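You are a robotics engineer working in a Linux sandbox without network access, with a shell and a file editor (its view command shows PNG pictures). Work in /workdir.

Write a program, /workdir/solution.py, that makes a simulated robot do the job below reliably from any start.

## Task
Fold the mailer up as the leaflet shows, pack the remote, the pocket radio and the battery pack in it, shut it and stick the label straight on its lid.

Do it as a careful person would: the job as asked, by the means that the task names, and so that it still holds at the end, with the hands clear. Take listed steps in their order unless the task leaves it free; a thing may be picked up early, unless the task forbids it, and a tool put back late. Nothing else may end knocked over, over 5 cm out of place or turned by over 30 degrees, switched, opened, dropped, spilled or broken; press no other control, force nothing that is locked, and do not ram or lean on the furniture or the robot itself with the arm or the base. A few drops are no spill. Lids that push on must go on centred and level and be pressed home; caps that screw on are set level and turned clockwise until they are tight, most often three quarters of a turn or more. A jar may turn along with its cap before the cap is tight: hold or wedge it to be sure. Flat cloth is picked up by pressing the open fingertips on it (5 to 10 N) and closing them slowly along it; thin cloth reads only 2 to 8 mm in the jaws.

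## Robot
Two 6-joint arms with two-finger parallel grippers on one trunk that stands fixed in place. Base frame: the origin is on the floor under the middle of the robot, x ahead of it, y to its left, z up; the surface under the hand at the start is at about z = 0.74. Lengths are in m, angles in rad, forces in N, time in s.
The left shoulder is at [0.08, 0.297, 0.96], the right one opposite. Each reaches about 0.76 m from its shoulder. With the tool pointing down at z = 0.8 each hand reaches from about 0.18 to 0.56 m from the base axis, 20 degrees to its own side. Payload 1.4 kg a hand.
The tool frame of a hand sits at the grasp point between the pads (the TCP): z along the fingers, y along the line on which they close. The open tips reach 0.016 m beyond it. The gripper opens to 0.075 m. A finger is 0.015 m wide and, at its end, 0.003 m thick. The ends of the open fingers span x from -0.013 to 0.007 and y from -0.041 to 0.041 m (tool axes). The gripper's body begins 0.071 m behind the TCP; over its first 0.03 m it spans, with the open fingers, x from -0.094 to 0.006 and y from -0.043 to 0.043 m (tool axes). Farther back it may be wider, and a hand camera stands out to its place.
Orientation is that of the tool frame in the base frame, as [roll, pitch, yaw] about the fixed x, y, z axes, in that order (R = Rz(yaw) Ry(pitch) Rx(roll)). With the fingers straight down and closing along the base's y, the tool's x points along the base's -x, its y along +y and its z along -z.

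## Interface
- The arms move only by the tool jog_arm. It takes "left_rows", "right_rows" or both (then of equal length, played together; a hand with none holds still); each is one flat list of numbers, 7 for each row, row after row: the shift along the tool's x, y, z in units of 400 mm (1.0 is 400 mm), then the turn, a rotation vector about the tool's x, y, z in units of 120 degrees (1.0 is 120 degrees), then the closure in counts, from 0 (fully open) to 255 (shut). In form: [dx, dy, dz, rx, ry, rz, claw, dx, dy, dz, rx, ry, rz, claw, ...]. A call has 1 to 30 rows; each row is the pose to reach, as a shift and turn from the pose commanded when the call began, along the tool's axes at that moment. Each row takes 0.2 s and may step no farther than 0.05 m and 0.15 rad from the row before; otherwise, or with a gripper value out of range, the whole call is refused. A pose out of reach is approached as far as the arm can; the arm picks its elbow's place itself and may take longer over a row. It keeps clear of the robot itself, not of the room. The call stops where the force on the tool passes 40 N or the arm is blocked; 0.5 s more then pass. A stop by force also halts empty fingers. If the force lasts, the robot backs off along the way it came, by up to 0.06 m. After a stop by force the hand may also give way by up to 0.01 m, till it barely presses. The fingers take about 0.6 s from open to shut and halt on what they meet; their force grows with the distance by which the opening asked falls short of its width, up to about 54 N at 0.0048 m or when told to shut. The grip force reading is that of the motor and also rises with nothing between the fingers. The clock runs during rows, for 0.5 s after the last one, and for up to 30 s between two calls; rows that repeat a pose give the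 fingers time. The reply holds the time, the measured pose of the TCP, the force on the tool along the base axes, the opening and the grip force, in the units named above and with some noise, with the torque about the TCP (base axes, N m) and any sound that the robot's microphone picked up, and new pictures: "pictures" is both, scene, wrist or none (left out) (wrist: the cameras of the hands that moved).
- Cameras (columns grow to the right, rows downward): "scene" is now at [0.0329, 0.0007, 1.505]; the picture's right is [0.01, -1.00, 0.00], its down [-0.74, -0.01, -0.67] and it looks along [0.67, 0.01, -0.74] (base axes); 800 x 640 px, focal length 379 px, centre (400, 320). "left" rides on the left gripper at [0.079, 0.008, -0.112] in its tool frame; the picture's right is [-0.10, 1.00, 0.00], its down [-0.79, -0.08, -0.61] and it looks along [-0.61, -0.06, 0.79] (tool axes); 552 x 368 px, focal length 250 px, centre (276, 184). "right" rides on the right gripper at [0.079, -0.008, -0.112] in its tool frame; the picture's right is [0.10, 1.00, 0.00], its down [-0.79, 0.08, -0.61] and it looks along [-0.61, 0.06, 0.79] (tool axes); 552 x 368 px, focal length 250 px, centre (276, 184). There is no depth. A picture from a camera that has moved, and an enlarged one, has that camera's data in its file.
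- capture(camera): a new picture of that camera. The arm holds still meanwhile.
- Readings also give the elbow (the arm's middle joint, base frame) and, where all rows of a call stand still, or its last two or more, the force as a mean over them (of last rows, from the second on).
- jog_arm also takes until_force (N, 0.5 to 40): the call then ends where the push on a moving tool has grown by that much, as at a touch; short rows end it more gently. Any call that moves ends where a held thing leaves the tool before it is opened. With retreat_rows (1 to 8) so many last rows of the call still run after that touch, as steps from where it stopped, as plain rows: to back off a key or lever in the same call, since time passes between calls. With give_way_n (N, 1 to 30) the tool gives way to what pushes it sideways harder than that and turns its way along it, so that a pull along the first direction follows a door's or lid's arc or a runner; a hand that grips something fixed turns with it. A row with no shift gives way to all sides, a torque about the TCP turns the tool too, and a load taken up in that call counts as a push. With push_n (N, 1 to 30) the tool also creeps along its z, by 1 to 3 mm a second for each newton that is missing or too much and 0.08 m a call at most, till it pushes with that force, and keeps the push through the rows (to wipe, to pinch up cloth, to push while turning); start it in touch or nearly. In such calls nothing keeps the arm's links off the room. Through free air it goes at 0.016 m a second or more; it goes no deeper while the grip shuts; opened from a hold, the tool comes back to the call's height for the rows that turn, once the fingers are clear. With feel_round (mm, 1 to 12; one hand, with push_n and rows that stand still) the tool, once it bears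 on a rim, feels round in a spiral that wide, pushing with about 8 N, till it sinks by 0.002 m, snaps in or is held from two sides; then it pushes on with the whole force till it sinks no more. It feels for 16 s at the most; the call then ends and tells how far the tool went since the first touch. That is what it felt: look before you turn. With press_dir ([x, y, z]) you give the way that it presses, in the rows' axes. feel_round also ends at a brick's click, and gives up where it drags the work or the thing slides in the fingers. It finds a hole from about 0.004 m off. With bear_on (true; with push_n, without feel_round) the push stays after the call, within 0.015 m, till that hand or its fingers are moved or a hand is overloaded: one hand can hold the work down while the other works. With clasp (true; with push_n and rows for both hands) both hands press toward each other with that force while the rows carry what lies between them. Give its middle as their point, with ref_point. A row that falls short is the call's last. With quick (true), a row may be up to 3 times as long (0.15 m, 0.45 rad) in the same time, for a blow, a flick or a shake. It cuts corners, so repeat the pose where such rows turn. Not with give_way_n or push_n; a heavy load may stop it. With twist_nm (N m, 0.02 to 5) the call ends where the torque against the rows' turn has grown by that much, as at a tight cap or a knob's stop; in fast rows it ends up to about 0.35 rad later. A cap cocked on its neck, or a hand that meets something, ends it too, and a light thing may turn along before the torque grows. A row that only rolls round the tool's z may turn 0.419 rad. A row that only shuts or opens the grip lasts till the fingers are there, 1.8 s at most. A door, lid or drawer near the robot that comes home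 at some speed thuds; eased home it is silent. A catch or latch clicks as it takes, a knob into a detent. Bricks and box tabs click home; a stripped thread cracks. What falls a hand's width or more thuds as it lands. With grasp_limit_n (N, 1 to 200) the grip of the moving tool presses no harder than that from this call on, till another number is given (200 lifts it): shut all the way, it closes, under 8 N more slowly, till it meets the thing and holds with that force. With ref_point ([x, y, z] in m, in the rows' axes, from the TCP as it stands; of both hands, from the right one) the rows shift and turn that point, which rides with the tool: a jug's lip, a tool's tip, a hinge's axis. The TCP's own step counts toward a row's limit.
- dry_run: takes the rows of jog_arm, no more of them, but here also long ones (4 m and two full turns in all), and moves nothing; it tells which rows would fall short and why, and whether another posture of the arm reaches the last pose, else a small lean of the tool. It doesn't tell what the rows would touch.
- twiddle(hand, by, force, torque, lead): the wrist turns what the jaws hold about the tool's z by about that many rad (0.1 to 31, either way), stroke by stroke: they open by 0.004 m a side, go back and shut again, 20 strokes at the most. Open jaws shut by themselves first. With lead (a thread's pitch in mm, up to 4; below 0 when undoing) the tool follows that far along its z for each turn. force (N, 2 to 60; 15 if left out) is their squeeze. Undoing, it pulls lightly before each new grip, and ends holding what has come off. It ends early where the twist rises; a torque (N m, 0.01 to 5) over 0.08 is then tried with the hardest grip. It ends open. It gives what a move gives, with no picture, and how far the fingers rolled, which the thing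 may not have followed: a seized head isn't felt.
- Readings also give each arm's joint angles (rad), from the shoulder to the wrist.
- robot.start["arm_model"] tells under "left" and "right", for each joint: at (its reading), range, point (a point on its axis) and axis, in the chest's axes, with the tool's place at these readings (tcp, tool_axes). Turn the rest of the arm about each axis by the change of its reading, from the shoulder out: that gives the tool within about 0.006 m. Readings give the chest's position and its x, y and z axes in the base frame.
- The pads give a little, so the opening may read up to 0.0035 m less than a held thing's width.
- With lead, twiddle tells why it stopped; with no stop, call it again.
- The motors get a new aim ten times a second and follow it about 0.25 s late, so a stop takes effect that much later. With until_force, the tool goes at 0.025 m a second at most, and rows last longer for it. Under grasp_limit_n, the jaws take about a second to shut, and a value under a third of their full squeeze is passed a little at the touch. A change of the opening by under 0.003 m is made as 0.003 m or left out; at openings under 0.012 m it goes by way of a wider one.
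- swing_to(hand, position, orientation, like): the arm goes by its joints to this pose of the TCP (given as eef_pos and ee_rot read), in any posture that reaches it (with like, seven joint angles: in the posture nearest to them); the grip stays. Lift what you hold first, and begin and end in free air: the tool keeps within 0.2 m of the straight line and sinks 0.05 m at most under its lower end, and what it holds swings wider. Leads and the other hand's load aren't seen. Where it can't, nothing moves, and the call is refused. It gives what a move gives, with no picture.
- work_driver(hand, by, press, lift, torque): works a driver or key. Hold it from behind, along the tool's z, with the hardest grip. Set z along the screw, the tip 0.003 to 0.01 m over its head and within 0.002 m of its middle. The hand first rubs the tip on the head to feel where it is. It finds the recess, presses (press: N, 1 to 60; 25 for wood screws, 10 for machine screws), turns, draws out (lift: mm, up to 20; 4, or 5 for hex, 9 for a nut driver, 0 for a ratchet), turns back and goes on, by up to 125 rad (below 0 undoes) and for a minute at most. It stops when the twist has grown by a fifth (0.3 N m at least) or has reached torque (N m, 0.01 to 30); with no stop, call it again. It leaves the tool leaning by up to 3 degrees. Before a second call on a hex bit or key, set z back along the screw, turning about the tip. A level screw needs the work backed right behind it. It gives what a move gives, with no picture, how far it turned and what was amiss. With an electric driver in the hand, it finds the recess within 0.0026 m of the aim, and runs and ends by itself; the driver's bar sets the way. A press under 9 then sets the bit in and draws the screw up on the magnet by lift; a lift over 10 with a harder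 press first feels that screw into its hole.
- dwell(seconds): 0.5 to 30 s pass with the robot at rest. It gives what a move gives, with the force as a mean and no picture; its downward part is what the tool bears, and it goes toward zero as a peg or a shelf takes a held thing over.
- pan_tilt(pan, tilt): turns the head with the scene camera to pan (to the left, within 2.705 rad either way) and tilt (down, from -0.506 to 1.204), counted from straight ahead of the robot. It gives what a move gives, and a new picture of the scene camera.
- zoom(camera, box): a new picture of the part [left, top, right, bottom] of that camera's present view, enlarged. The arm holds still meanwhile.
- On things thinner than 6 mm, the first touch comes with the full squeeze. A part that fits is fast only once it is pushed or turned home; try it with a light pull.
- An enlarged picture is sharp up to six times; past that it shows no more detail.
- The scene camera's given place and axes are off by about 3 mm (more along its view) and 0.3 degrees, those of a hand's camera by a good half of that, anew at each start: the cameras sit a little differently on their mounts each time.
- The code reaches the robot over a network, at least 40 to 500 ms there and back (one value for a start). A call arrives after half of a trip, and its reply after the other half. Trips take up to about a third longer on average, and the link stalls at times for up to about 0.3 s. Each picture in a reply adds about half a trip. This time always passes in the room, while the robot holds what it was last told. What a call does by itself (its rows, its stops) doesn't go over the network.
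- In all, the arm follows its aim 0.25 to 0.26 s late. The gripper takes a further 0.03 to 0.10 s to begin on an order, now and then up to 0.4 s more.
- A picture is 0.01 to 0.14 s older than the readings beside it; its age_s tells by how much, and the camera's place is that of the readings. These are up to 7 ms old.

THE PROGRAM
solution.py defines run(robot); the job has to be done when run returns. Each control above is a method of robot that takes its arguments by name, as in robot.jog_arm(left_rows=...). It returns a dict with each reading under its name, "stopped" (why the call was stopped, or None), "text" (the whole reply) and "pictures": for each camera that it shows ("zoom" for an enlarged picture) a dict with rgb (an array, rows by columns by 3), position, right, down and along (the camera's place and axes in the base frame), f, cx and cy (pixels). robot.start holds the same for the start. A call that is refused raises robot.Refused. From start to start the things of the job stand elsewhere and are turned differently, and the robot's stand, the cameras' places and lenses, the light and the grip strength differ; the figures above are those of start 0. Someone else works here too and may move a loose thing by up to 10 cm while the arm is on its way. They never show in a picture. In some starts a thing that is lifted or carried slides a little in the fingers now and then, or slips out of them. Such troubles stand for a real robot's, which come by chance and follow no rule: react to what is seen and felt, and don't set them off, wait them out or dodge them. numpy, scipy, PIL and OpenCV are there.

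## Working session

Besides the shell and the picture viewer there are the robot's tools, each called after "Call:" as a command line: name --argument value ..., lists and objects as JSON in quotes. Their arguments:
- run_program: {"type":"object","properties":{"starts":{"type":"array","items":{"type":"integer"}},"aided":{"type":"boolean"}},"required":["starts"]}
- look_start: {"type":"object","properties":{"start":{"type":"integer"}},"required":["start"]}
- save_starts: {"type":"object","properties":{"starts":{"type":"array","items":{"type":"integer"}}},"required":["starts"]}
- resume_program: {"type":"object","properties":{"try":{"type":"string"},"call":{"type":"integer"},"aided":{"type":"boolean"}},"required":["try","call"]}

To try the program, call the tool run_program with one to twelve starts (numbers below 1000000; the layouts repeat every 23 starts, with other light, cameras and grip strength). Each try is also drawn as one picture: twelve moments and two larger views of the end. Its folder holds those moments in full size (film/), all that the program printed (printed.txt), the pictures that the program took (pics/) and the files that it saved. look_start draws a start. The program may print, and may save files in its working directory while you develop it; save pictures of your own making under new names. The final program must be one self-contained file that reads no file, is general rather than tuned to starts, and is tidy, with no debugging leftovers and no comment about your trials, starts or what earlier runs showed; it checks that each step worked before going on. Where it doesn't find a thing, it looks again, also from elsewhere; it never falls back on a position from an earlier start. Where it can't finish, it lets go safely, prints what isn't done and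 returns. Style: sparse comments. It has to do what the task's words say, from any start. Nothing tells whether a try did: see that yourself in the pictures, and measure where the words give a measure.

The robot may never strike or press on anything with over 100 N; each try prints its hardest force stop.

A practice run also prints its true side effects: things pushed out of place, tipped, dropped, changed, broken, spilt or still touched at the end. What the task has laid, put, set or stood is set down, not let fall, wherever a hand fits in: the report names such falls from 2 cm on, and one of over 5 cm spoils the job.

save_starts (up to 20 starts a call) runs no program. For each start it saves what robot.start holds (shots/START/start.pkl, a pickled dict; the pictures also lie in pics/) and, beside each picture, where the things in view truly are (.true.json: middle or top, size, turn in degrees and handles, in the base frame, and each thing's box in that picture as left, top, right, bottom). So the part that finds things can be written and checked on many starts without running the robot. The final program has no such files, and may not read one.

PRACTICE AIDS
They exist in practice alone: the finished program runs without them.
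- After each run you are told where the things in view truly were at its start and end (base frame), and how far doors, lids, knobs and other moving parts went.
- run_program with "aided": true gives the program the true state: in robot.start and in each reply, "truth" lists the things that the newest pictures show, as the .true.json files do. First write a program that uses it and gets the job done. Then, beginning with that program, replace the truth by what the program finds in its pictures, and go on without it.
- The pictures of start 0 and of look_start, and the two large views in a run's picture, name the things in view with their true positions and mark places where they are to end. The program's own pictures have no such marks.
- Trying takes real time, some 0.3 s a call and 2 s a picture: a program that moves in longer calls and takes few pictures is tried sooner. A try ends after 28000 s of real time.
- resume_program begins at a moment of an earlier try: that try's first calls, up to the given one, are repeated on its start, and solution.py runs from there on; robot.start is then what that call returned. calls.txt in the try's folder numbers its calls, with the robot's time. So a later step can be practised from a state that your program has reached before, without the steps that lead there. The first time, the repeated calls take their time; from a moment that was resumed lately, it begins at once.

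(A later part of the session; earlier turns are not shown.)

```bash
cd /workdir; cat src/k_run.py; cat src/x_dev.py; cat build.py
```

```text
# ---------------------------------------------------------------- the job
def first_that_suits(job, places, suits):
    """The first of these places for the mailer that passes the test, or else the last."""
    B = job.B
    try:
        for job.B in places:
            if suits(job):
                break
        return job.B
    finally:
        job.B = B


def passes_feeder(job):
    """Whether the right hand has room to get at the side and the back ear."""
    arm = job.right
    under = [side_pose(job, arm, (260, 0, 16), 58, 0, *place) for place in ((-15, 12), (-25, 20), (-35, 28))]
    balls = arm.balls(arm.joints_for(np.array(under + [job.tool((130, 108, 21), 190, 42, 135)]), arm.chain.at)[0], 0)
    room = (gap_to_blocks(balls, [job.things['feeder']]) - np.maximum(ROOM, 0)).min(1)
    return room[:3].max() > 0.012 and room[3] > 0.004


def label_fits(job):
    try:
        return bool(label_grip(job, job.places['label']))
    except Trouble:
        return False


def turn_for_label(job):
    places = [job.stations['home'] @ pose(rot([0, 0, rad(a)])) for a in (0, 15, 30, -15, 42, -30, 0)]
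    job.stations['last'] = first_that_suits(job, places, label_fits)
    carry(job, job.left, job.stations['last'])


def make_room(job):
    """Choose where to work, move away what lies there, and slide the blank there."""
    work = work_place(job)
    aside = first_that_suits(job, [station(job, y) for y in np.arange(work[1, 3], 0.24, 0.02)], passes_feeder)
    home = station(job, max(0.05, work[1, 3] - 0.05))
    job.stations = {'work': work, 'aside': aside, 'home': home}
    blank = np.vstack([FLAT[0][::3], inner_points({})[::2]])
    left_hand = np.array([(-185, 210, 0), (-220, 212, 0), (-260, 215, 0), (-270, -20, 0), (-295, -20, 0)]) / 1000
    box = blank[(abs(blank[:, 0]) < 0.17) & (abs(blank[:, 1]) < 0.1)]
    route = slide_route(job, work)
    busy = [balls_at(B, blank, min(0.022, 0.008 * k)) for k, B in enumerate(route)]
    busy += [balls_at(work, left_hand, vec(28, 38, 48, 32, 32) / 1000), balls_at(aside, box, 0.025), balls_at(home, box, 0.025)]
    print('places', work[:2, 3], aside[:2, 3], home[:2, 3])
    clear_away(job, np.vstack(busy))
    slide_blank(job, work)


def steps(job):
    """What is to be done, where, the hand that holds the box meanwhile, the action, and the least angles that it must leave."""
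    left, right = job.bot.arms

    def side(arm, place):
        letter = side_of(job, arm)[1]
        ears = [(f'fold a {arm.hand} ear in', place, other(job, arm), (fold_ear, arm, kind), {kind + letter: 62}) for kind in ('fear', 'bear')]
        return ears + [(f'raise the {arm.hand} side', place, other(job, arm), (crease_side, arm), {'outer' + letter: 35, 'top' + letter: 25})]
    return [
        ('find the things', None, None, (Job.get_ready,), {}),
        ('lay the mailer straight', None, None, (make_room,), {}),
        ('crease the front wall', 'work', None, (crease_front,), {'front': 15}),
        ('crease the back wall', 'work', None, (raise_back,), {'back': 30}),
        ('raise the front wall', 'work', None, (raise_front, left, 2), {'front': 62}),
        ('raise the back wall', 'work', None, (overfold_back,), {'back': 85}),
        ('lean the lid back', 'work', right, (lean_back, left, 'back', 66, 1), {}),
        *side(left, 'work'),
        *side(right, 'aside'),
        ('stand the back wall up', 'home', left, (stand_up, right, 'back', 101, 82, 0), {}),
        ('lock the right side', 'home', left, (latch_side, right), {'outerR': 85}),
        ('lock the left side', 'home', right, (latch_side, left), {'outerL': 85}),
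        ('open the lid wide', 'home', right, (lean_back, left, 'lid', -50, 4), {}),
        *[('pack the ' + name, 'home', None, (pack, name), {}) for name in PACKING],
        ('stand the lid up', 'home', right, (stand_up, left, 'lid', 22, 0, 2), {'lid': -8}),
        ('fold the left wing', 'home', right, (fold_wing, left), {'wingL': 78}),
        ('fold the tuck flap', 'home', left, (fold_flap, right), {}),
        ('fold the right wing', 'home', left, (fold_wing, right), {'wingR': 78}),
        ('turn the box for the label', None, left, (turn_for_label,), {}),
        ('shut the lid', 'last', None, (shut_lid,), {'lid': 86}),
        ('stick the label on', None, None, (stick_label,), {})]


def meets_leaflet(job):
    return job.angles['back'] < 15 and outline_gap(job.B, [job.things['leaflet']]).min() < 0.003


def bring(job, place, holder):
    """See that the mailer is at its place and held as it should be."""
    if holder:
        hold_with(job, holder)
    if place and holder:
        carry(job, holder, job.stations[place])
    elif place and not near_to(job.B, job.stations[place], 0.015 if meets_leaflet(job) else 0.04, 7):
        if job.angles['front'] < 55:
            slide_blank(job, job.stations[place])
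        elif job.angles['lid'] < 30:
            carry(job, job.left if job.B[1, 3] > 0 else job.right, job.stations[place])
    hold_with(job, holder)


def draw_back(job, arm):
    """Open the fingers a little, and draw the hand back along them as far as it has room."""
    bot = job.bot
    bot.glide({arm: [(arm.q, arm.claw)]})
    bot.grip({arm: claw_for(arm.gap + 0.016)}, grasp_limit_n=200)
    beside, way = other(job, arm), []
    for length in np.arange(0.02, 0.125, 0.02):
        q = arm.joints_for(shifted(arm.now, length * (0.3 * UP - arm.now[:3, 2])), arm.q)[0]
        balls = arm.balls(q, arm.gap)
        near = FIXED[1:] + [block for name, block in job.things.items() if name not in PACKING]
        if way and min(gap_to_blocks(balls, near).min(), gap_to_balls(balls, beside.balls(beside.q, beside.gap)).min()) < 0.005:
            break
        way.append((q, arm.claw))
    bot.glide({arm: way})


def withdraw(job):
    """Take the working hand out while the other still holds, then let go; park both."""
    bot, holder = job.bot, job.holder
    if holder and holder.hand in bot.aims:
        bot.glide({holder: bot.aims[holder.hand]})
    job.holder, bot.aims = None, {}
    for arm in sorted(bot.arms, key=lambda a: (a is holder, a.hand not in bot.moved)):
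        if apart(arm.now, rest_pose(arm))[0] > 0.05:
            if arm is holder and near_to(arm.now, arm.held, 0.015, 15):
                unclamp(job, arm)
            else:
                draw_back(job, arm)
    job.free_view()


def insist(job, what, place, holder, action, least):
    """Do a step until a look shows that it has worked."""
    lack, lost = np.inf, False
    for job.tries in range(5):
        try:
            if lost:
                withdraw(job)
                if job.B is not None and action[0] is not Job.get_ready:
                    job.look(**{n: job.angles[n] for n in least})
            lost = True
            bring(job, place, holder)
            action[0](job, *action[1:])
            lack, lost = max([a - job.angles[n] for n, a in least.items()], default=0), False
            if lack <= 0:
                return
            print(f'{what}: {lack:.0f} degrees short')
        except (Trouble, job.bot.robot.Refused) as trouble:
            print(f'{what}: {trouble}')
    if lost or lack > 8:
        raise Trouble(what)


def run(robot):
    job = Job(robot)
    todo = steps(job)
    try:
        while todo:
            insist(job, *todo[0])
            del todo[0]
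    except Trouble:
        print('Not done: ' + ', '.join(step[0] for step in todo))
    try:
        withdraw(job)
    except (Trouble, robot.Refused) as trouble:
        print(f'The hands are not parked: {trouble}')


import pickle as _pickle, base64 as _b64, zlib as _zlib, time as _time, traceback as _tb
from PIL import Image as _Image
np.set_printoptions(precision=4, suppress=True, linewidth=200)
def save(name, obj):
    _pickle.dump(obj, open(name + '.pkl', 'wb'))
def savepic(name, pic):
    _Image.fromarray(pic['rgb'] if isinstance(pic, dict) else pic).save(name + '.png')
def _plain(o):
    return {k: v for k, v in o.__dict__.items() if k not in ('robot', 'bot', 'left', 'right', 'arms', 'chain', 'reply', 'head', 'holder', 'rgb', 'tints')}
def _state(job):
    bot = job.bot
    return dict(job=_plain(job), holder=job.holder and job.holder.hand, bot=_plain(bot), arms=[_plain(a) for a in bot.arms], chains=[a.chain.__dict__ for a in bot.arms],
                head=_plain(bot.head), calls=bot.calls)
def checkpoint(job, name):
    save(f'ck_{name}', _state(job))
    print('CHECKPOINT', name, 'call', job.bot.calls, 'clock', _log[-1]['clock'] if _log else 0, 'real %.0f' % (_time.time() - _t0), flush=True)
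def restore(robot, d=None):
    d = d or _pickle.loads(_zlib.decompress(_b64.b64decode(STATE)))
    def make(cls, dd):
        o = cls.__new__(cls); o.__dict__.update(dd); return o
    job = make(Job, d['job']); bot = job.bot = make(Robot, d['bot']); bot.robot = robot
    bot.arms = tuple(make(Arm, a) for a in d['arms']); bot.left, bot.right = job.left, job.right = bot.arms
    for a, c in zip(bot.arms, d['chains']): a.chain = make(Chain, c)
    bot.head = make(View, d['head']); bot.reply = robot and robot.start
    bot.__dict__.setdefault('moved', ()); bot.__dict__.setdefault('clicks', 0); bot.__dict__.setdefault('aims', {}); job.__dict__.setdefault('tries', 0)
    for a in bot.arms: a.__dict__.setdefault('trim', np.zeros(3))
    job.holder = d.get('holder') and getattr(job, d['holder'])
    return job
NAMES = {'front wall': 'front', 'back wall': 'back', 'lid': 'lid', 'tuck flap': 'flap'}
for _s, _S in (('left', 'L'), ('right', 'R')):
    for _a, _b in (('front ear', 'fear'), ('back ear', 'bear'), ('lid wing', 'wing'), ('outer wall', 'outer'), ('wall top', 'top'), ('inner wall', 'inner')): NAMES[_s + ' ' + _a] = _b + _S
def truth(reply):
    return {t['name'].replace('mailer ', '').replace('pocket ', ''): t for t in reply.get('truth') or []}
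def angles_of(reply):
    return {NAMES[n]: t['now'] for n, t in truth(reply).items() if n in NAMES and 'now' in t}
_t0, _log, _shots, _said = _time.time(), [], [], {}
_call = Robot.call
def _logged(self, name, **args):
    r = _call(self, name, **args)
    if 'left_eef_pos' in r:
        _log.append(dict(n=self.calls, name=name, clock=r.get('clock'), truth=r.get('truth'), stopped=r['stopped'], text=r['text'][-200:],
                         **{a.hand: dict(q=a.q, order=a.order, aim_q=a.aim_q, F=a.force, gap=a.gap, grip=r[a.hand + '_gripper_force']) for a in self.arms}))
    return r
Robot.call = _logged
def news(reply):
    """the true angles that changed since they were last printed"""
    out = {n: round(a) for n, a in angles_of(reply).items() if abs(a - _said.get(n, 0)) > 2.5}
    _said.update(out)
    return ' '.join(f'{n}={a}' for n, a in out.items())
def _box(reply):
    m = truth(reply).get('mailer')
    return '(%.0f %.0f %.0f%s)' % (m['centre'][0] * 1e3, m['centre'][1] * 1e3, m['yaw'], ' t%d' % m['tilt'] if m['tilt'] else '') if m else ''
def _f(v):
    return '[' + ' '.join('%.0f' % x for x in v) + ']'
def say(job, a, tag, point=(0, 0, TIP)):
    r = job.bot.reply; at = lambda T: _f(apply(inv(job.B) @ T, point) * 1e3)
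    print(job.bot.calls, tag, a.hand[0], at(a.now), 'aim', at(a.aim), 'F', _f(a.force @ job.B[:3, :3]), _box(r), news(r))
def _shot(im, name):
    out = np.zeros((288, 360, 3), np.uint8); h = round(360 * im.shape[0] / im.shape[1])
    out[:h] = cv2.resize(im, (360, h), interpolation=cv2.INTER_AREA)[:288]
    cv2.putText(out, name, (4, 18), 0, 0.55, (255, 255, 0), 2)
    _shots.append(out)
    k = (len(_shots) - 1) // 16
    S = _shots[16 * k:]; S = S + [0 * out] * (-len(S) % 4)
    cv2.imwrite(f'sheet{k}.jpg', np.vstack([np.hstack(S[i:i + 4]) for i in range(0, len(S), 4)])[..., ::-1])
def _keep(job, view, **more):
    cv2.imwrite(f'v{job.bot.calls}.png', view.rgb[..., ::-1])
    save(f'v{job.bot.calls}', dict(view=_plain(view), truth=job.bot.reply.get('truth'), state=_state(job), **more))
def audit(job, view, prior, spread, x, expected, share, clear, attempt):
    r = job.bot.reply; m = truth(r).get('mailer'); true = angles_of(r); est = dict(zip(FOLDS, np.degrees(x[3:])))
    err = _f([(x[0] - m['centre'][0]) * 1e3, (x[1] - m['centre'][1]) * 1e3, wrap(np.degrees(x[2]) - m['yaw'], 360)]) if m else ''
    bad = ' '.join(f'{n}:{est[n]:.0f}/{true.get(n, np.nan):.0f}' for n in FOLDS if n in expected or abs(est[n] - true.get(n, est[n])) > 6)
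    print(job.bot.calls, f'LOOK{len(_shots)} try {attempt} share {share:.2f}', '' if clear else 'unclear', 'at', _f([x[0] * 1e3, x[1] * 1e3, np.degrees(x[2])]), 'moved', _f((x - prior)[:3] * [1e3, 1e3, 57.3]), 'err', err, bad, '|', news(r))
    im = view.rgb.copy()
    for T, plate in zip(panel_frames(flat_pose(*x[:3]), est).values(), PLATES):
        cv2.polylines(im, [view.project(apply(T, plate[1::2])).round().astype(np.int32)], True, (0, 255, 0), 1)
    _shot(im, f'{len(_shots)} @{job.bot.calls} ' + ' '.join(expected)); _keep(job, view, prior=prior, spread=spread, x=x, expected=expected)
def audit_thing(job, view, name, F, slid=None):
    t = truth(job.bot.reply).get(name); im = view.rgb.copy()
    if F is not None:
        cv2.polylines(im, [view.project(apply(F, block_corners(SIZES[name])[:4])).round().astype(np.int32)], True, (0, 255, 0), 1)
    print(job.bot.calls, f'THING{len(_shots)}', name, None if F is None else _f([*F[:2, 3] * 1e3, np.degrees(yaw_of(F))]), 'true', t and (_f([*np.array(t['centre']) * 1e3, t['yaw'], t['tilt']])), '' if slid is None else 'slid %.0f' % (slid * 1e3))
    _shot(im, f'{len(_shots)} @{job.bot.calls} {name}'); _keep(job, view, name=name, F=F)
def peek(job, name, p=(0, 50, 60), s=0.2):
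    v = job.bot.overview(apply(job.B, [vec(*p) / 1000 + s * vec(a, b, 0) for a in (-1, 1) for b in (-1, 1)]), 0.0)
    _shot(v.rgb, f'{len(_shots)} @{job.bot.calls} {name}'); _keep(job, v)
    print(job.bot.calls, f'PEEK{len(_shots) - 1}', name, _box(job.bot.reply), news(job.bot.reply))
def lab(job, tag, F=None):
    peek(job, tag, (20, 0, 75) if F is None else apply(inv(job.B), F[:3, 3]) * 1000, 0.11); t = truth(job.bot.reply).get('label', {})
    print('   label', [t.get(k) for k in ('centre', 'yaw', 'tilt', 'foot_top_z')], job.right.gap)
def explain(job, name, arm, option, room, slack, balls, states, skip, avoid):
    names = ['table', 'stand'] + [n for n in job.things if n not in skip] + [n for n in PANELS if n not in skip for _ in range(1 + n.startswith('wing'))]
    worst = []
    for k, state in enumerate(states or [None] * len(balls)):
        for n, b in zip(names, blocks(job, state, skip)):
            g = gap_to_blocks(balls[k], [b]) - ROOM; worst.append((g.min(), n, k, g.argmin()))
    if avoid is not None:
        g = gap_to_balls(balls, avoid) - 0.012; k, i = np.unravel_index(g.argmin(), g.shape); worst.append((g.min(), 'arm', k, i))
    seen = {}
    for g, n, k, i in sorted(worst):
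        if g < 0.002 and n not in seen: seen[n] = '%s:%.0f@%d/%s' % (n, g * 1e3, k, 'arm%d' % i if i < 10 else 'body%d' % (i - 10) if i < 10 + len(BODY_BALLS) else 'fin%d' % ((i - 10 - len(BODY_BALLS)) % len(FINGER_BALLS)))
    print('  choose', name, arm.hand[0], [round(float(o), 3) for o in option], 'room %.0f slack %.2f' % (room * 1e3, slack), *list(seen.values())[:4])
_print, _brief = print, []
def dev_run(robot, first=0, last=99, job=None, quiet=False):
    global print
    if quiet:
        _out = open('log.txt', 'w')
        def print(*a, **k):
            _print(*a, file=_out, flush=True)
            if isinstance(a[0], str) and a[0].startswith(('GAVE', 'CRASH', 'ALL DONE')): _print(*a)
    job = job or (restore(robot) if first else Job(robot))
    try:
        for k, step in list(enumerate(steps(job)))[first:last]:
            print(f'== STEP {k} {step[0]}')
            insist(job, *step)
            checkpoint(job, k + 1)
        if last >= len(steps(job)): withdraw(job); print('ALL DONE')
    except Trouble as t:
        print('GAVE UP', t, [f'{f.name}:{f.lineno}' for f in _tb.extract_tb(t.__traceback__)][1:])
    except Exception:
        print('CRASH', _tb.format_exc()[-900:])
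    finally:
        save('log', _log)
    return job
import sys,glob,pickle,base64,zlib
parts=[open(f).read() for f in sorted(glob.glob('src/[a-w]_*.py'))]
if len(sys.argv)>1:
    parts.append(open('src/x_dev.py').read())
    if len(sys.argv)>2:
        raw=open(sys.argv[2],'rb').read(); print('resume at call',pickle.loads(raw)['calls'])
        parts.append('STATE = %r\n'%base64.b64encode(zlib.compress(raw)))
    parts.append(open(sys.argv[1]).read())
s=''.join(parts); compile(s,'solution.py','exec'); open('solution.py','w').write(s)
```

```bash
cd /workdir; cat src/a_core.py src/b_model.py src/c_robot.py
```

```text
import numpy as np
import cv2
from scipy.optimize import least_squares
from scipy.spatial.transform import Rotation

HANDS = ('left', 'right')
UP = np.array([0.0, 0.0, 1.0])
rad = np.radians


def vec(*a):
    return np.array(a, float)


def sin(degrees):
    return np.sin(rad(degrees))


def cos(degrees):
    return np.cos(rad(degrees))


def unit(v):
    v = np.asarray(v, float)
    return v / np.linalg.norm(v)


def rot(v):
    return cv2.Rodrigues(np.asarray(v, float))[0]


def rotvec(R):
    return Rotation.from_matrix(R).as_rotvec()


def pose(R=np.eye(3), p=(0, 0, 0)):
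    T = np.eye(4)
    T[:3, :3], T[:3, 3] = R, p
    return T


def inv(T):
    return pose(T[:3, :3].T, -T[:3, :3].T @ T[:3, 3])


def apply(T, P):
    return np.asarray(P, float) @ T[:3, :3].T + T[:3, 3]


def hinge(point, axis, angle):
    R = rot(np.asarray(axis, float) * angle)
    return pose(R, point - R @ point)


def blend(A, B, t):
    R = rot(rotvec(B[:3, :3] @ A[:3, :3].T) * t) @ A[:3, :3]
    return pose(R, A[:3, 3] + (B[:3, 3] - A[:3, 3]) * t)


def apart(A, B):
    return np.linalg.norm(A[:3, 3] - B[:3, 3]), np.linalg.norm(rotvec(A[:3, :3].T @ B[:3, :3]))


def near_to(A, B, distance, degrees):
    return max(np.divide(apart(A, B), (distance, rad(degrees)))) < 1


def wrap(a, period=2 * np.pi):
    return (a + period / 2) % period - period / 2


def read_pose(reply, hand):
    return pose(Rotation.from_euler('xyz', reply[hand + '_ee_rot']).as_matrix(), reply[hand + '_eef_pos'])


class Chain:
    """Kinematics of one arm, in the base frame."""
    JOINTS = [0, 1, 3, 4, 5, 6]

    def __init__(self, start, hand):
        m = start['arm_model'][hand]
        chest = pose(np.array(start['chest axes']).T, start['chest position'])
        pick = lambda key: np.array(m[key], float)[self.JOINTS]
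        self.at, self.range = pick('at'), pick('range')
        self.point = apply(chest, pick('point'))
        self.axis = np.array([unit(chest[:3, :3] @ a) for a in pick('axis')])
        self.tool = chest @ pose(Rotation.from_matrix(np.array(m['tool_axes']).T).as_matrix(), m['tcp'])

    def links(self, q):
        """How far each link has moved from where it was at the start; q may be a stack of postures."""
        twist = np.zeros((6, 4, 4))
        twist[:, :3, :3] = np.cross(np.eye(3), self.axis[:, None])
        twist[:, :3, 3] = np.cross(self.point, self.axis)
        d = (q - self.at)[..., None, None]
        T = np.eye(4) + np.sin(d) * twist + (1 - np.cos(d)) * (twist @ twist)
        for k in range(1, 6):
            T[..., k, :, :] = T[..., k - 1, :, :] @ T[..., k, :, :]
        return T

    def frames(self, q):
        T = self.links(q)
        points = (T[..., :3, :3] @ self.point[..., None])[..., 0] + T[..., :3, 3]
        return T[..., 5, :, :] @ self.tool, points, (T[..., :3, :3] @ self.axis[..., None])[..., 0]

    def solve(self, goal, q, margin=0.0, offset=0.0):
        lo, hi = self.range[:, 0] + margin + offset, self.range[:, 1] - margin + offset
        shape, goal = goal.shape[:-2], goal.reshape(-1, 4, 4)
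        q = np.clip(np.broadcast_to(q, shape + (6,)), lo, hi).reshape(-1, 6)
        miss, open_ = np.zeros(len(q)), np.arange(len(q))
        for _ in range(30):
            T, points, axes = self.frames(q[open_])
            e = np.c_[goal[open_, :3, 3] - T[:, :3, 3], 0.2 * rotvec(goal[open_, :3, :3] @ T[:, :3, :3].transpose(0, 2, 1))]
            miss[open_] = np.linalg.norm(e, axis=1)
            J = np.concatenate([np.cross(axes, T[:, None, :3, 3] - points), 0.2 * axes], 2)
            step = np.linalg.solve(J @ J.transpose(0, 2, 1) + 2e-5 * np.eye(6), J @ e[..., None])[..., 0]
            q[open_] = np.clip(q[open_] + step * 0.4 / np.maximum(np.abs(step).max(1, keepdims=True), 0.4), lo, hi)
            open_ = open_[miss[open_] > 1e-4]
            if not len(open_):
                break
        return q.reshape(shape + (6,)), miss.reshape(shape)


# ---------------------------------------------------------------- the mailer
CARD = 0.003


def mirrored(half):
    return half + [(-x, y) for x, y in half[::-1]]


def make_panels():
    """name: (parent, point on the crease, axis, outline), in the flat blank's frame (lid toward +y)."""
    notch = [(10.2 * np.cos(a), -129.3 + 10.2 * np.sin(a)) for a in rad([75, 45, 20, 0])]
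    round_ = [(65.5 + 22 * np.cos(a), 291 + 22 * np.sin(a)) for a in rad([0, 22, 45, 68, 90])]
    ear = [(100, 67.5), (157, 67.5), (160.4, 71), (160.4, 110.8), (134, 124.8), (100, 127.2)]
    wing = [(92.3, 131.4), (104.7, 134), (117.8, 142), (130, 155), (140, 170), (148, 184.5), (148, 227), (92.3, 246.7)]
    table = {
        'base': (None, (0, 0), (1, 0), mirrored([(103.2, -64), (103.2, 64)])),
        'front': ('base', (0, -64), (-1, 0), mirrored(notch + [(100, -129.3), (100, -64)])),
        'back': ('base', (0, 64), (1, 0), mirrored([(100, 64), (100, 129.2)])),
        'lid': ('back', (0, 129.2), (1, 0), mirrored([(92.3, 129.2), (92.3, 253.3)])),
        'flap': ('lid', (0, 253.3), (1, 0), mirrored([(87.5, 253.3)] + round_))}
    for side, s in (('L', -1), ('R', 1)):
        for name, parent, x, outline in (
                ('fear', 'front', 100, [(x, -y) for x, y in ear[::-1]]),
                ('bear', 'back', 100, ear),
                ('wing', 'lid', 92.3, wing),
                ('outer', 'base', 103.2, [(103.2, -65.5), (168.2, -65.5), (168.2, 65.5), (103.2, 65.5)]),
                ('top', 'outer' + side, 168.2, [(168.2, -61.5), (175, -61.4), (175, 61.4), (168.2, 61.5)]),
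                ('inner', 'top' + side, 175, [(175, -61.4), (238.6, -58.5), (238.6, 58.5), (175, 61.4)])):
            table[name + side] = (parent, (s * x, 0), (0, -s), [(s * a, b) for a, b in outline[::s]])
    return {n: (p, vec(*c, 500 * CARD) / 1000, vec(*a, 0), np.array(o) / 1000) for n, (p, c, a, o) in table.items()}


PANELS = make_panels()


def panel_frames(B, angles):
    F = {}
    for name, (parent, point, axis, _) in PANELS.items():
        F[name] = B if parent is None else F[parent] @ hinge(point, axis, rad(angles.get(name, 0.0)))
    return F


def inside(poly, P):
    a, b = poly, np.roll(poly, -1, 0)
    x, y = P[:, :1], P[:, 1:2]
    with np.errstate(divide='ignore', invalid='ignore'):
        cross = ((a[:, 1] > y) != (b[:, 1] > y)) & (x < a[:, 0] + (y - a[:, 1]) * (b[:, 0] - a[:, 0]) / (b[:, 1] - a[:, 1]))
    return cross.sum(1) % 2 == 1


def make_rims(step=0.005):
    """Per panel: points along its outline, their outward normals, and whether the rim is a cut edge."""
    rims = {}
    for name, (_, _, _, poly) in PANELS.items():
        P, N = [], []
        for a, b in zip(poly, np.roll(poly, -1, 0)):
            n = max(1, int(np.linalg.norm(b - a) / step))
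            P += [a + (b - a) * (i + 0.5) / n for i in range(n)]
            N += [unit([b[1] - a[1], a[0] - b[0]])] * n
        P, N = np.array(P), np.array(N)
        cut = ~np.any([inside(o[3], P + 0.001 * N) for o in PANELS.values()], 0)
        rims[name] = (np.c_[P, np.zeros(len(P))], np.c_[N, np.zeros(len(P))], cut)
    return rims


RIMS = make_rims()


class View:
    """A picture and its camera."""

    def __init__(self, pic, T=None):
        self.rgb, self.f, self.c = pic['rgb'], pic['f'], vec(pic['cx'] - 0.5, pic['cy'] - 0.5)
        R = Rotation.from_matrix(np.array([pic['right'], pic['down'], pic['along']]).T).as_matrix()
        self.T = pose(R, pic['position']) if T is None else T
        self.h, self.w = self.rgb.shape[:2]

    def project(self, P, T=None):
        Q = apply(inv(self.T if T is None else T), P)
        return Q[..., :2] / np.maximum(Q[..., 2:], 0.01) * self.f + self.c

    def on_plane(self, uv, z):
        uv = np.asarray(uv, float)
        d = np.concatenate([(uv - self.c) / self.f, np.ones(uv.shape[:-1] + (1,))], -1) @ self.T[:3, :3].T
        return self.T[:3, 3] + d * (z - self.T[2, 3]) / d[..., 2:]

    def sample(self, image, uv):
        uv = uv.astype(np.float32)
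        return cv2.remap(image, uv[..., 0], uv[..., 1], cv2.INTER_LINEAR, borderMode=cv2.BORDER_REPLICATE)


def panel_blocks(B, angles, skip=()):
    """Thin blocks that cover the panels; a wing takes two."""
    blocks = []
    for name, T in panel_frames(B, angles).items():
        if name in skip:
            continue
        outline = PANELS[name][3]
        wing = name.startswith('wing')
        for part in (outline[abs(outline[:, 0]) < 0.12], outline[outline[:, 1] > 0.16]) if wing else [outline]:
            blocks.append((T @ pose(p=(*(part.max(0) + part.min(0)) / 2, CARD / 2)), vec(*np.ptp(part, axis=0) / 2, CARD / 2)))
    return blocks


# ---------------------------------------------------------------- the robot
TABLE = 0.74
TIP = 0.016
OPEN, SHUT = 0, 255
STIFFNESS = vec(80, 80, 80, 15, 10, 10)
LAG = vec(2.8, 6.0, 5.0, 2.6, 3.6, 3.8) / 1000


class Trouble(Exception):
    pass


def claw_for(gap):
    return float(np.clip(255 * (1 - gap / 0.075), 0, 255))


def gap_for(claw):
    return 0.075 * (1 - claw / SHUT)


def tool_at(tip, along, x_hint):
    """Tool pose with the shut fingertips at tip, the fingers along `along` and the camera toward x_hint."""
    z = unit(along)
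    x = unit(x_hint - z * (z @ x_hint))
    return pose(np.array([x, np.cross(z, x), z]).T, tip - TIP * z)


def heading(azimuth, tilt):
    """Unit vector that leans from straight down by tilt toward azimuth (degrees)."""
    a, t = rad(azimuth), rad(tilt)
    return vec(np.sin(t) * np.cos(a), np.sin(t) * np.sin(a), -np.cos(t))


def shifted(T, d):
    return pose(T[:3, :3], T[:3, 3] + d)


def touching(T, normal):
    """Back a pose off a face, so that a corner of the shut fingertips is on it rather than their middle."""
    return shifted(T, -normal * (abs(normal @ T[:3, :2]) @ vec(0.0065, 0.0025)))


def hand_hulls(gap):
    """Convex pieces of the gripper, in the tool frame."""
    def slabs(*cuts):
        return np.array([(x, y, z) for z, xs, ys in cuts for x in xs for y in ys]) / 1000
    h, out = 500 * gap, []
    for s in (-1, 1):
        cuts = [(15, (-6, 6.5), (s * h, s * (h + 2.5))), (-15, (-35, 7), (s * h, s * (h + 8))),
                (-58, (-78, 7), (s * (h + 3), s * (h + 27))), (-76, (-94, 7), (s * (h + 3), s * (h + 27)))]
        out += [slabs(*cuts[:2]), slabs(*cuts[1:])]
    return out + [slabs((-68, (-94, 7), (-45, 45)), (-98, (-94, 7), (-45, 45))),
                  slabs((-98, (-92, -15), (-29, 29)), (-160, (-73, -15), (-29, 29))),
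                  slabs((-117, (-15, 75), (-12, 12)), (-127, (-15, 75), (-12, 12))),
                  slabs((-104, (72, 100), (-20, 20)), (-136, (72, 100), (-20, 20)))]


# Balls that cover an arm stretched ahead: link, x, z, radius (mm).
STRETCHED = vec(0, 0, np.pi / 2, 0, np.pi / 2, 0)
ARM_BALLS = np.array([(2, 80, 1224, 55), (2, 135, 1275, 40), (2, 190, 1284, 36), (2, 245, 1284, 36), (2, 295, 1284, 38),
                      (2, 338, 1277, 47), (3, 366, 1313, 35), (3, 399, 1345, 42), (4, 408, 1284, 36), (5, 445, 1284, 32)])


FINGER_BALLS = [(x, y, z, r, room) for xs, y, z, r, room in (
    ((-3, 3.5), 1.5, 12, 3.5, -99), ((-13, 3), 2.5, 2, 4, -99), ((-26, -12, 2.5), 4, -12, 5, -3), ((-39, -20, 0), 7, -28, 7.5, 0),
    ((-55, -30, -4), 12, -47, 11, 4), ((-76, -42, -6), 15, -66, 13, 8)) for x in xs]
BODY_BALLS = ([(x, y, -83, 16, 8) for x in (-80, -55, -31, -7) for y in (-31, 31)] + [(-44, 0, -120, 30, 8)]
              + [(x, 0, -120, r, 8) for x, r in ((5, 13), (30, 12), (55, 12), (86, 22))])
# The clearance that each ball should have while the fingertips work.
ROOM = np.array([12] * len(ARM_BALLS) + [b[4] for b in BODY_BALLS + 2 * FINGER_BALLS]) / 1000


def hand_balls(gap):
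    fingers = [(x, s * (500 * gap + y), z, r) for s in (-1, 1) for x, y, z, r, _ in FINGER_BALLS]
    return np.array([b[:4] for b in BODY_BALLS] + fingers) / 1000


def balls_at(T, points, radius):
    return np.c_[apply(T, points), np.broadcast_to(radius, len(points))]


def gap_to_balls(A, B):
    """For each ball of A, the gap to the nearest ball of B."""
    B = B.reshape(-1, 4)
    d = (A[..., :3] ** 2).sum(-1)[..., None] + (B[:, :3] ** 2).sum(1) - 2 * A[..., :3] @ B[:, :3].T
    return (np.sqrt(np.maximum(d, 0)) - B[:, 3]).min(-1) - A[..., 3]


def gap_to_blocks(A, blocks):
    """For each ball, the gap to the nearest block; a block is (pose, half sizes)."""
    gap = np.full(A.shape[:-1], np.inf)
    for T, half in blocks:
        d = abs((A[..., :3] - T[:3, 3]) @ T[:3, :3]) - half
        gap = np.minimum(gap, np.sqrt((np.maximum(d, 0) ** 2).sum(-1)) + np.minimum(d.max(-1), 0))
    return gap - A[..., 3]


# The table and the robot's own stand.
FIXED = [(pose(p=middle), vec(1, 1, 1)) for middle in ((0.5, 0, TABLE - 1), (0.175 - 1, 0, 0.872 - 1))]


class Arm:
    """One arm, with a model of how its true pose differs from its readings."""

    def __init__(self, start, hand):
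        self.hand, self.side = hand, 1 if hand == 'left' else -1
        self.chain = Chain(start, hand)
        self.error = np.zeros(12)
        self.q = self.chain.at
        self.order = read_pose(start, hand)
        self.lead = np.zeros(6)
        self.claw = claw_for(start[hand + '_finger_gap'])
        self.mount = inv(self.order) @ View(start['pictures'][hand]).T
        self.camera, self.sights, self.fingertips, self.table = self.mount, [], [], None
        self.load, self.trim = np.zeros((0, 4)), np.zeros(3)
        self.read(start)
        self.aim_q = self.q

    def read(self, reply):
        seed = np.array(reply[self.hand + '_joint angles'])[Chain.JOINTS]
        self.q = self.chain.solve(read_pose(reply, self.hand), seed, -0.1)[0]
        self.gap, self.force = reply[self.hand + '_finger_gap'], np.array(reply[self.hand + '_wrist_force'])

    def stand(self, e):
        return pose(rot(e[:3]), e[3:6] + self.chain.point[0] - rot(e[:3]) @ self.chain.point[0])

    def true(self, q, e=None):
        e = self.error if e is None else e
        return self.stand(e) @ self.chain.frames(q + e[6:12])[0]

    def joints_for(self, T, seed, margin=0.02):
        off = self.error[6:12]
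        q, miss = self.chain.solve(inv(self.stand(self.error)) @ T, seed + off, margin, off)
        return q - off, miss

    def jacobian(self, q, point):
        _, points, axes = self.chain.frames(q + self.error[6:])
        return np.cross(axes, point - points).T

    def pressing(self, T, force, point=None):
        """The aim with which the soft joints hold the tool at T while it exerts this force."""
        q = self.joints_for(T, self.aim_q)[0]
        give = self.jacobian(q, apply(T, [0, 0, TIP]) if point is None else point).T @ force / STIFFNESS
        # An aim too far from the hand would count as a blocked arm.
        give /= max(1, *np.divide(apart(self.true(q), self.true(q + give)), (0.105, 0.32)))
        return self.true(np.clip(q + give, self.chain.range[:, 0] + 0.025, self.chain.range[:, 1] - 0.025))

    def trimmed(self, T, force):
        """The same, with as much of the trim as is in reach."""
        aims = np.array([shifted(self.pressing(T, force), share * self.trim) for share in (1, 0.7, 0.4, 0)])
        q, miss = self.joints_for(aims, self.aim_q)
        return aims[np.argmax((miss < 0.001) & (q[:, 2] > 0.3) | [False, False, False, True])]

    def balls(self, q, gap):
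        """Middles and radii of balls that cover the arm and hand."""
        home, hand = self.chain.links(STRETCHED), np.vstack([hand_balls(gap), self.load])
        P = np.vstack([[apply(inv(home[k]), vec(x, 300 * self.side, z) / 1000) for k, x, z, _ in ARM_BALLS], apply(self.chain.tool, hand[:, :3])])
        T = (self.stand(self.error) @ self.chain.links(q + self.error[6:]))[..., np.r_[ARM_BALLS[:, 0], [5] * len(hand)], :3, :]
        out = np.empty(T.shape[:-2] + (4,))
        out[..., :3], out[..., 3] = np.einsum('...ij,...j', T, np.c_[P, np.ones(len(P))]), np.r_[ARM_BALLS[:, 3] / 1000, hand[:, 3]]
        return out

    def slack(self, q):
        """How far the nearest joint is from its limit; a nearly straight elbow counts as a limit."""
        return np.minimum(q - self.chain.range[:, 0] - [0, 0, 0.35, 0, 0, 0], self.chain.range[:, 1] - q).min(-1)

    @property
    def now(self):
        return self.true(self.q)

    @property
    def aim(self):
        return self.true(self.aim_q)

    @property
    def tip(self):
        return apply(self.now, [0, 0, TIP])

    def calibrate(self):
        """Fit the error model, and the camera's place on the hand, to the camera poses seen so far."""
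        spread = np.r_[[0.015] * 3, [0.015] * 3, 0.008, 0.008, 0.008, 0.08, 0.008, 0.08]

        def misfit(x):
            camera = self.mount @ pose(rot(x[12:15]), x[15:])
            out = [x[:12] / spread, x[12:15] / 0.003, x[15:] / 0.002]
            for point, ray in self.fingertips:
                seen = apply(inv(camera), point)
                out.append((seen[:2] / seen[2] - ray) / 0.002)
            for q, T, W in self.sights:
                D = inv(T) @ self.true(q, x) @ camera
                out.append(W @ np.r_[rotvec(D[:3, :3]), D[:3, 3]])
            return np.concatenate(out)
        fit = least_squares(misfit, np.r_[self.error, np.zeros(6)], loss='soft_l1', f_scale=2.0)
        self.error = fit.x[:12]
        self.camera = self.mount @ pose(rot(fit.x[12:15]), fit.x[15:])
        return fit.fun[18 + 2 * len(self.fingertips):].reshape(-1, 6)


class Robot:
    def __init__(self, robot):
        self.robot, self.calls = robot, 0
        self.left, self.right = (Arm(robot.start, h) for h in HANDS)
        self.arms = (self.left, self.right)
        self.head_fix, self.table = np.eye(4), None
        self.head = View(robot.start['pictures']['scene'])
        self.clicks, self.moved, self.aims = 0, (), {}

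    def call(self, name, **args):
        self.calls += 1
        self.reply = getattr(self.robot, name)(**args)
        self.odd(name)
        self.clicks += sum(line.count('click') for line in self.reply['text'].split('\n') if line.startswith('heard'))
        if 'left_eef_pos' in self.reply:
            for arm in self.arms:
                arm.read(self.reply)
        return self.reply

    def odd(self, name):
        lines = [l for l in self.reply['text'].split('\n') if l and not l.startswith(('clock', 'left_', 'right_', 'chest', 'head pan', 'left joints', 'right joints', 'stops so far', 'taken', 'hardest press')) and 'cx and cy' not in l]
        if lines:
            print('  !', self.calls, name, lines)

    def swing(self, arm, q):
        P = arm.chain.frames(q)[0]
        self.call('swing_to', hand=arm.hand, position=P[:3, 3].tolist(), orientation=Rotation.from_matrix(P[:3, :3]).as_euler('xyz').tolist(),
                  like=np.insert(q, 2, 0).tolist())
        arm.aim_q, arm.order, arm.lead = q, P, np.zeros(6)

    def turn_head(self, target):
        d = target - self.head.T[:3, 3]
        tilt = min(1.2, np.arctan2(-d[2], np.hypot(d[0], d[1])))
        self.head = View(self.call('pan_tilt', pan=float(np.arctan2(d[1], d[0])), tilt=float(tilt))['pictures']['scene'])
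        return self.head

    def overview(self, points=None, margin=0.1):
        """A picture of the head camera, enlarged round the given points."""
        if points is None:
            view = View(self.call('capture', camera='scene')['pictures']['scene'])
        else:
            uv = self.head.project(points, self.head_fix @ self.head.T)
            middle, size = (uv.max(0) + uv.min(0)) / 2, np.ptp(uv, axis=0) * (1 + 2 * margin)
            half = np.clip(max(size[0] / 10, size[1] / 8), 13.4, 79) * vec(5, 4)
            middle = np.clip(middle, half, vec(self.head.w, self.head.h) - half)
            view = View(self.call('zoom', camera='scene', box=[int(round(b)) for b in np.r_[middle - half, middle + half]])['pictures']['zoom'])
        view.T, view.table = self.head_fix @ self.head.T, self.table
        return view

    def hand_view(self, arm, reply=None):
        reply = reply or self.call('capture', camera=arm.hand)
        view = View(reply['pictures'][arm.hand], arm.now @ arm.camera)
        view.table = arm.table
        return view

    def play(self, plans, pictures='none', heed_slips=False, **options):
        """Run rows given per arm as lists of (joint angles, claw)."""
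        count, self.moved = max(len(p) for p in plans.values()), tuple(a.hand for a in plans)
        size = -(-count // -(-count // 30))
        for first in range(0, count, size):
            args = {}
            for arm, plan in plans.items():
                rows, origin = [], inv(arm.order)
                for i in range(first, min(count, first + size)):
                    q, arm.claw = plan[min(i, len(plan) - 1)]
                    arm.lead = np.clip(arm.lead + (q - arm.aim_q) / 0.004, -1, 1)
                    arm.aim_q, arm.order = q, arm.chain.frames(q + LAG * arm.lead)[0]
                    D = origin @ arm.order
                    rows += [*(D[:3, 3] / 0.4), *(rotvec(D[:3, :3]) / rad(120)), arm.claw]
                args[arm.hand + '_rows'] = [float(r) for r in rows]
            reply = self.call('jog_arm', pictures=pictures if first + size >= count else 'none', **args, **options)
            if reply['stopped']:
                aims = {a: [(a.aim_q, a.claw)] for a in self.arms}
                for arm in self.arms:
                    arm.aim_q, arm.order, arm.lead = arm.q, arm.chain.frames(arm.q)[0], np.zeros(6)
                if 'held thing left' not in reply['stopped']:
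                    self.aims = {a.hand: aim for a, aim in aims.items() if a not in plans}
                    raise Trouble('a hand met something')
                if heed_slips:
                    return reply
                row = first + int(reply['stopped'].split()[3])
                rest = {a: p[min(row, len(p) - 1):] for a, p in plans.items()}
                self.glide({**aims, **{a: p[:1] for a, p in rest.items()}})
                return self.play(rest, pictures, **options)
            short = [a for a in plans if a.hand + ' hand out of reach' in reply['text']]
            for arm in short:
                self.swing(arm, arm.q)
            if short:
                break
        return reply

    def move(self, ways, speed=0.15, rest=0, **options):
        """Move along straight pieces. ways: per arm a list of poses, or of (pose, claw); the lists run in step."""
        ways = {a: [w if isinstance(w, tuple) else (w, None) for w in (way if isinstance(way, list) else [way])]
                for a, way in ways.items()}
        plans = {a: [(a.aim_q, a.claw)] for a in ways}
        for k in range(max(len(w) for w in ways.values())):
            legs, n = {}, 1
            for arm, way in ways.items():
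                q, claw = plans[arm][-1]
                here = arm.true(q)
                goal, new = way[k] if k < len(way) else (here, None)
                d, a = apart(here, goal)
                n = max(n, int(np.ceil(max(d / (0.2 * speed), a / min(0.11, 1.3 * speed)) - 1e-6)))
                legs[arm] = here, goal, claw, claw if new is None else new
            for arm, (here, goal, claw, new) in legs.items():
                for i in range(1, n + 1):
                    q, miss = arm.joints_for(blend(here, goal, i / n), plans[arm][-1][0])
                    self.note_miss(arm, miss, k)
                    plans[arm].append((q, claw + (new - claw) * i / n))
        return self.play({a: p[1:] + [p[-1]] * rest for a, p in plans.items()}, **options)

    def note_miss(self, arm, miss, k):
        if miss > 0.008:
            raise Trouble(f'a pose is out of the {arm.hand} arm\'s reach ({k}, {miss:.3f})')

    def glide(self, routes, **options):
        """Move by the joints. routes: per arm a list of (posture, claw)."""
        plans = {}
        for arm, route in routes.items():
            plan = [(arm.aim_q, arm.claw)]
            for goal, claw in route:
                n = max(1, int(abs(claw - plan[-1][1]) / 80))
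                while True:
                    Q = np.linspace(plan[-1][0], goal, n + 1)
                    T = arm.true(Q)
                    worst = max(max(np.divide(apart(A, B), (0.04, 0.12))) for A, B in zip(T, T[1:]))
                    if worst <= 1:
                        break
                    n = max(n + 1, int(n * worst))
                plan += list(zip(Q, np.linspace(plan[-1][1], claw, n + 1)))[1:]
            plans[arm] = plan[1:]
        return self.play(plans, **options)

    def travel(self, goals, **options):
        """Move by the joints, through free air."""
        routes = {}
        for arm, goal in goals.items():
            goal, claw = goal if isinstance(goal, tuple) else (goal, arm.claw)
            q, miss = arm.joints_for(goal, arm.chain.at)
            self.note_miss(arm, miss, -1)
            routes[arm] = [(q, claw)]
        return self.glide(routes, **options)

    def wait(self, seconds):
        self.call('dwell', seconds=seconds)

    def grip(self, claws, **options):
        return self.play({a: [(a.aim_q, c)] for a, c in claws.items()}, **options)

    def steer(self, goals, gain=0.8, others=None, **options):
        """Move hands to their (pose, force); what the fingertips then lack is added to their next aims. The gain may be a matrix."""
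        self.move({**{a: a.trimmed(T, force) for a, (T, force) in goals.items()}, **(others or {})}, **options)
        for arm, (T, _) in goals.items():
            arm.trim = np.clip(arm.trim + np.dot(gain, apply(T, [0, 0, TIP]) - arm.tip), -0.025, 0.025)

    def settle(self, goals, within=0.001, tries=3):
        """Trim the aim until the hands are at their goals."""
        for _ in range(tries):
            ways = {}
            for arm, goal in goals.items():
                e = apply(goal, [0, 0, TIP]) - arm.tip
                if np.linalg.norm(e) > within:
                    ways[arm] = shifted(arm.aim, 0.7 * e * min(1, 0.01 / np.linalg.norm(e)))
            if not ways:
                return
            self.move(ways)
```

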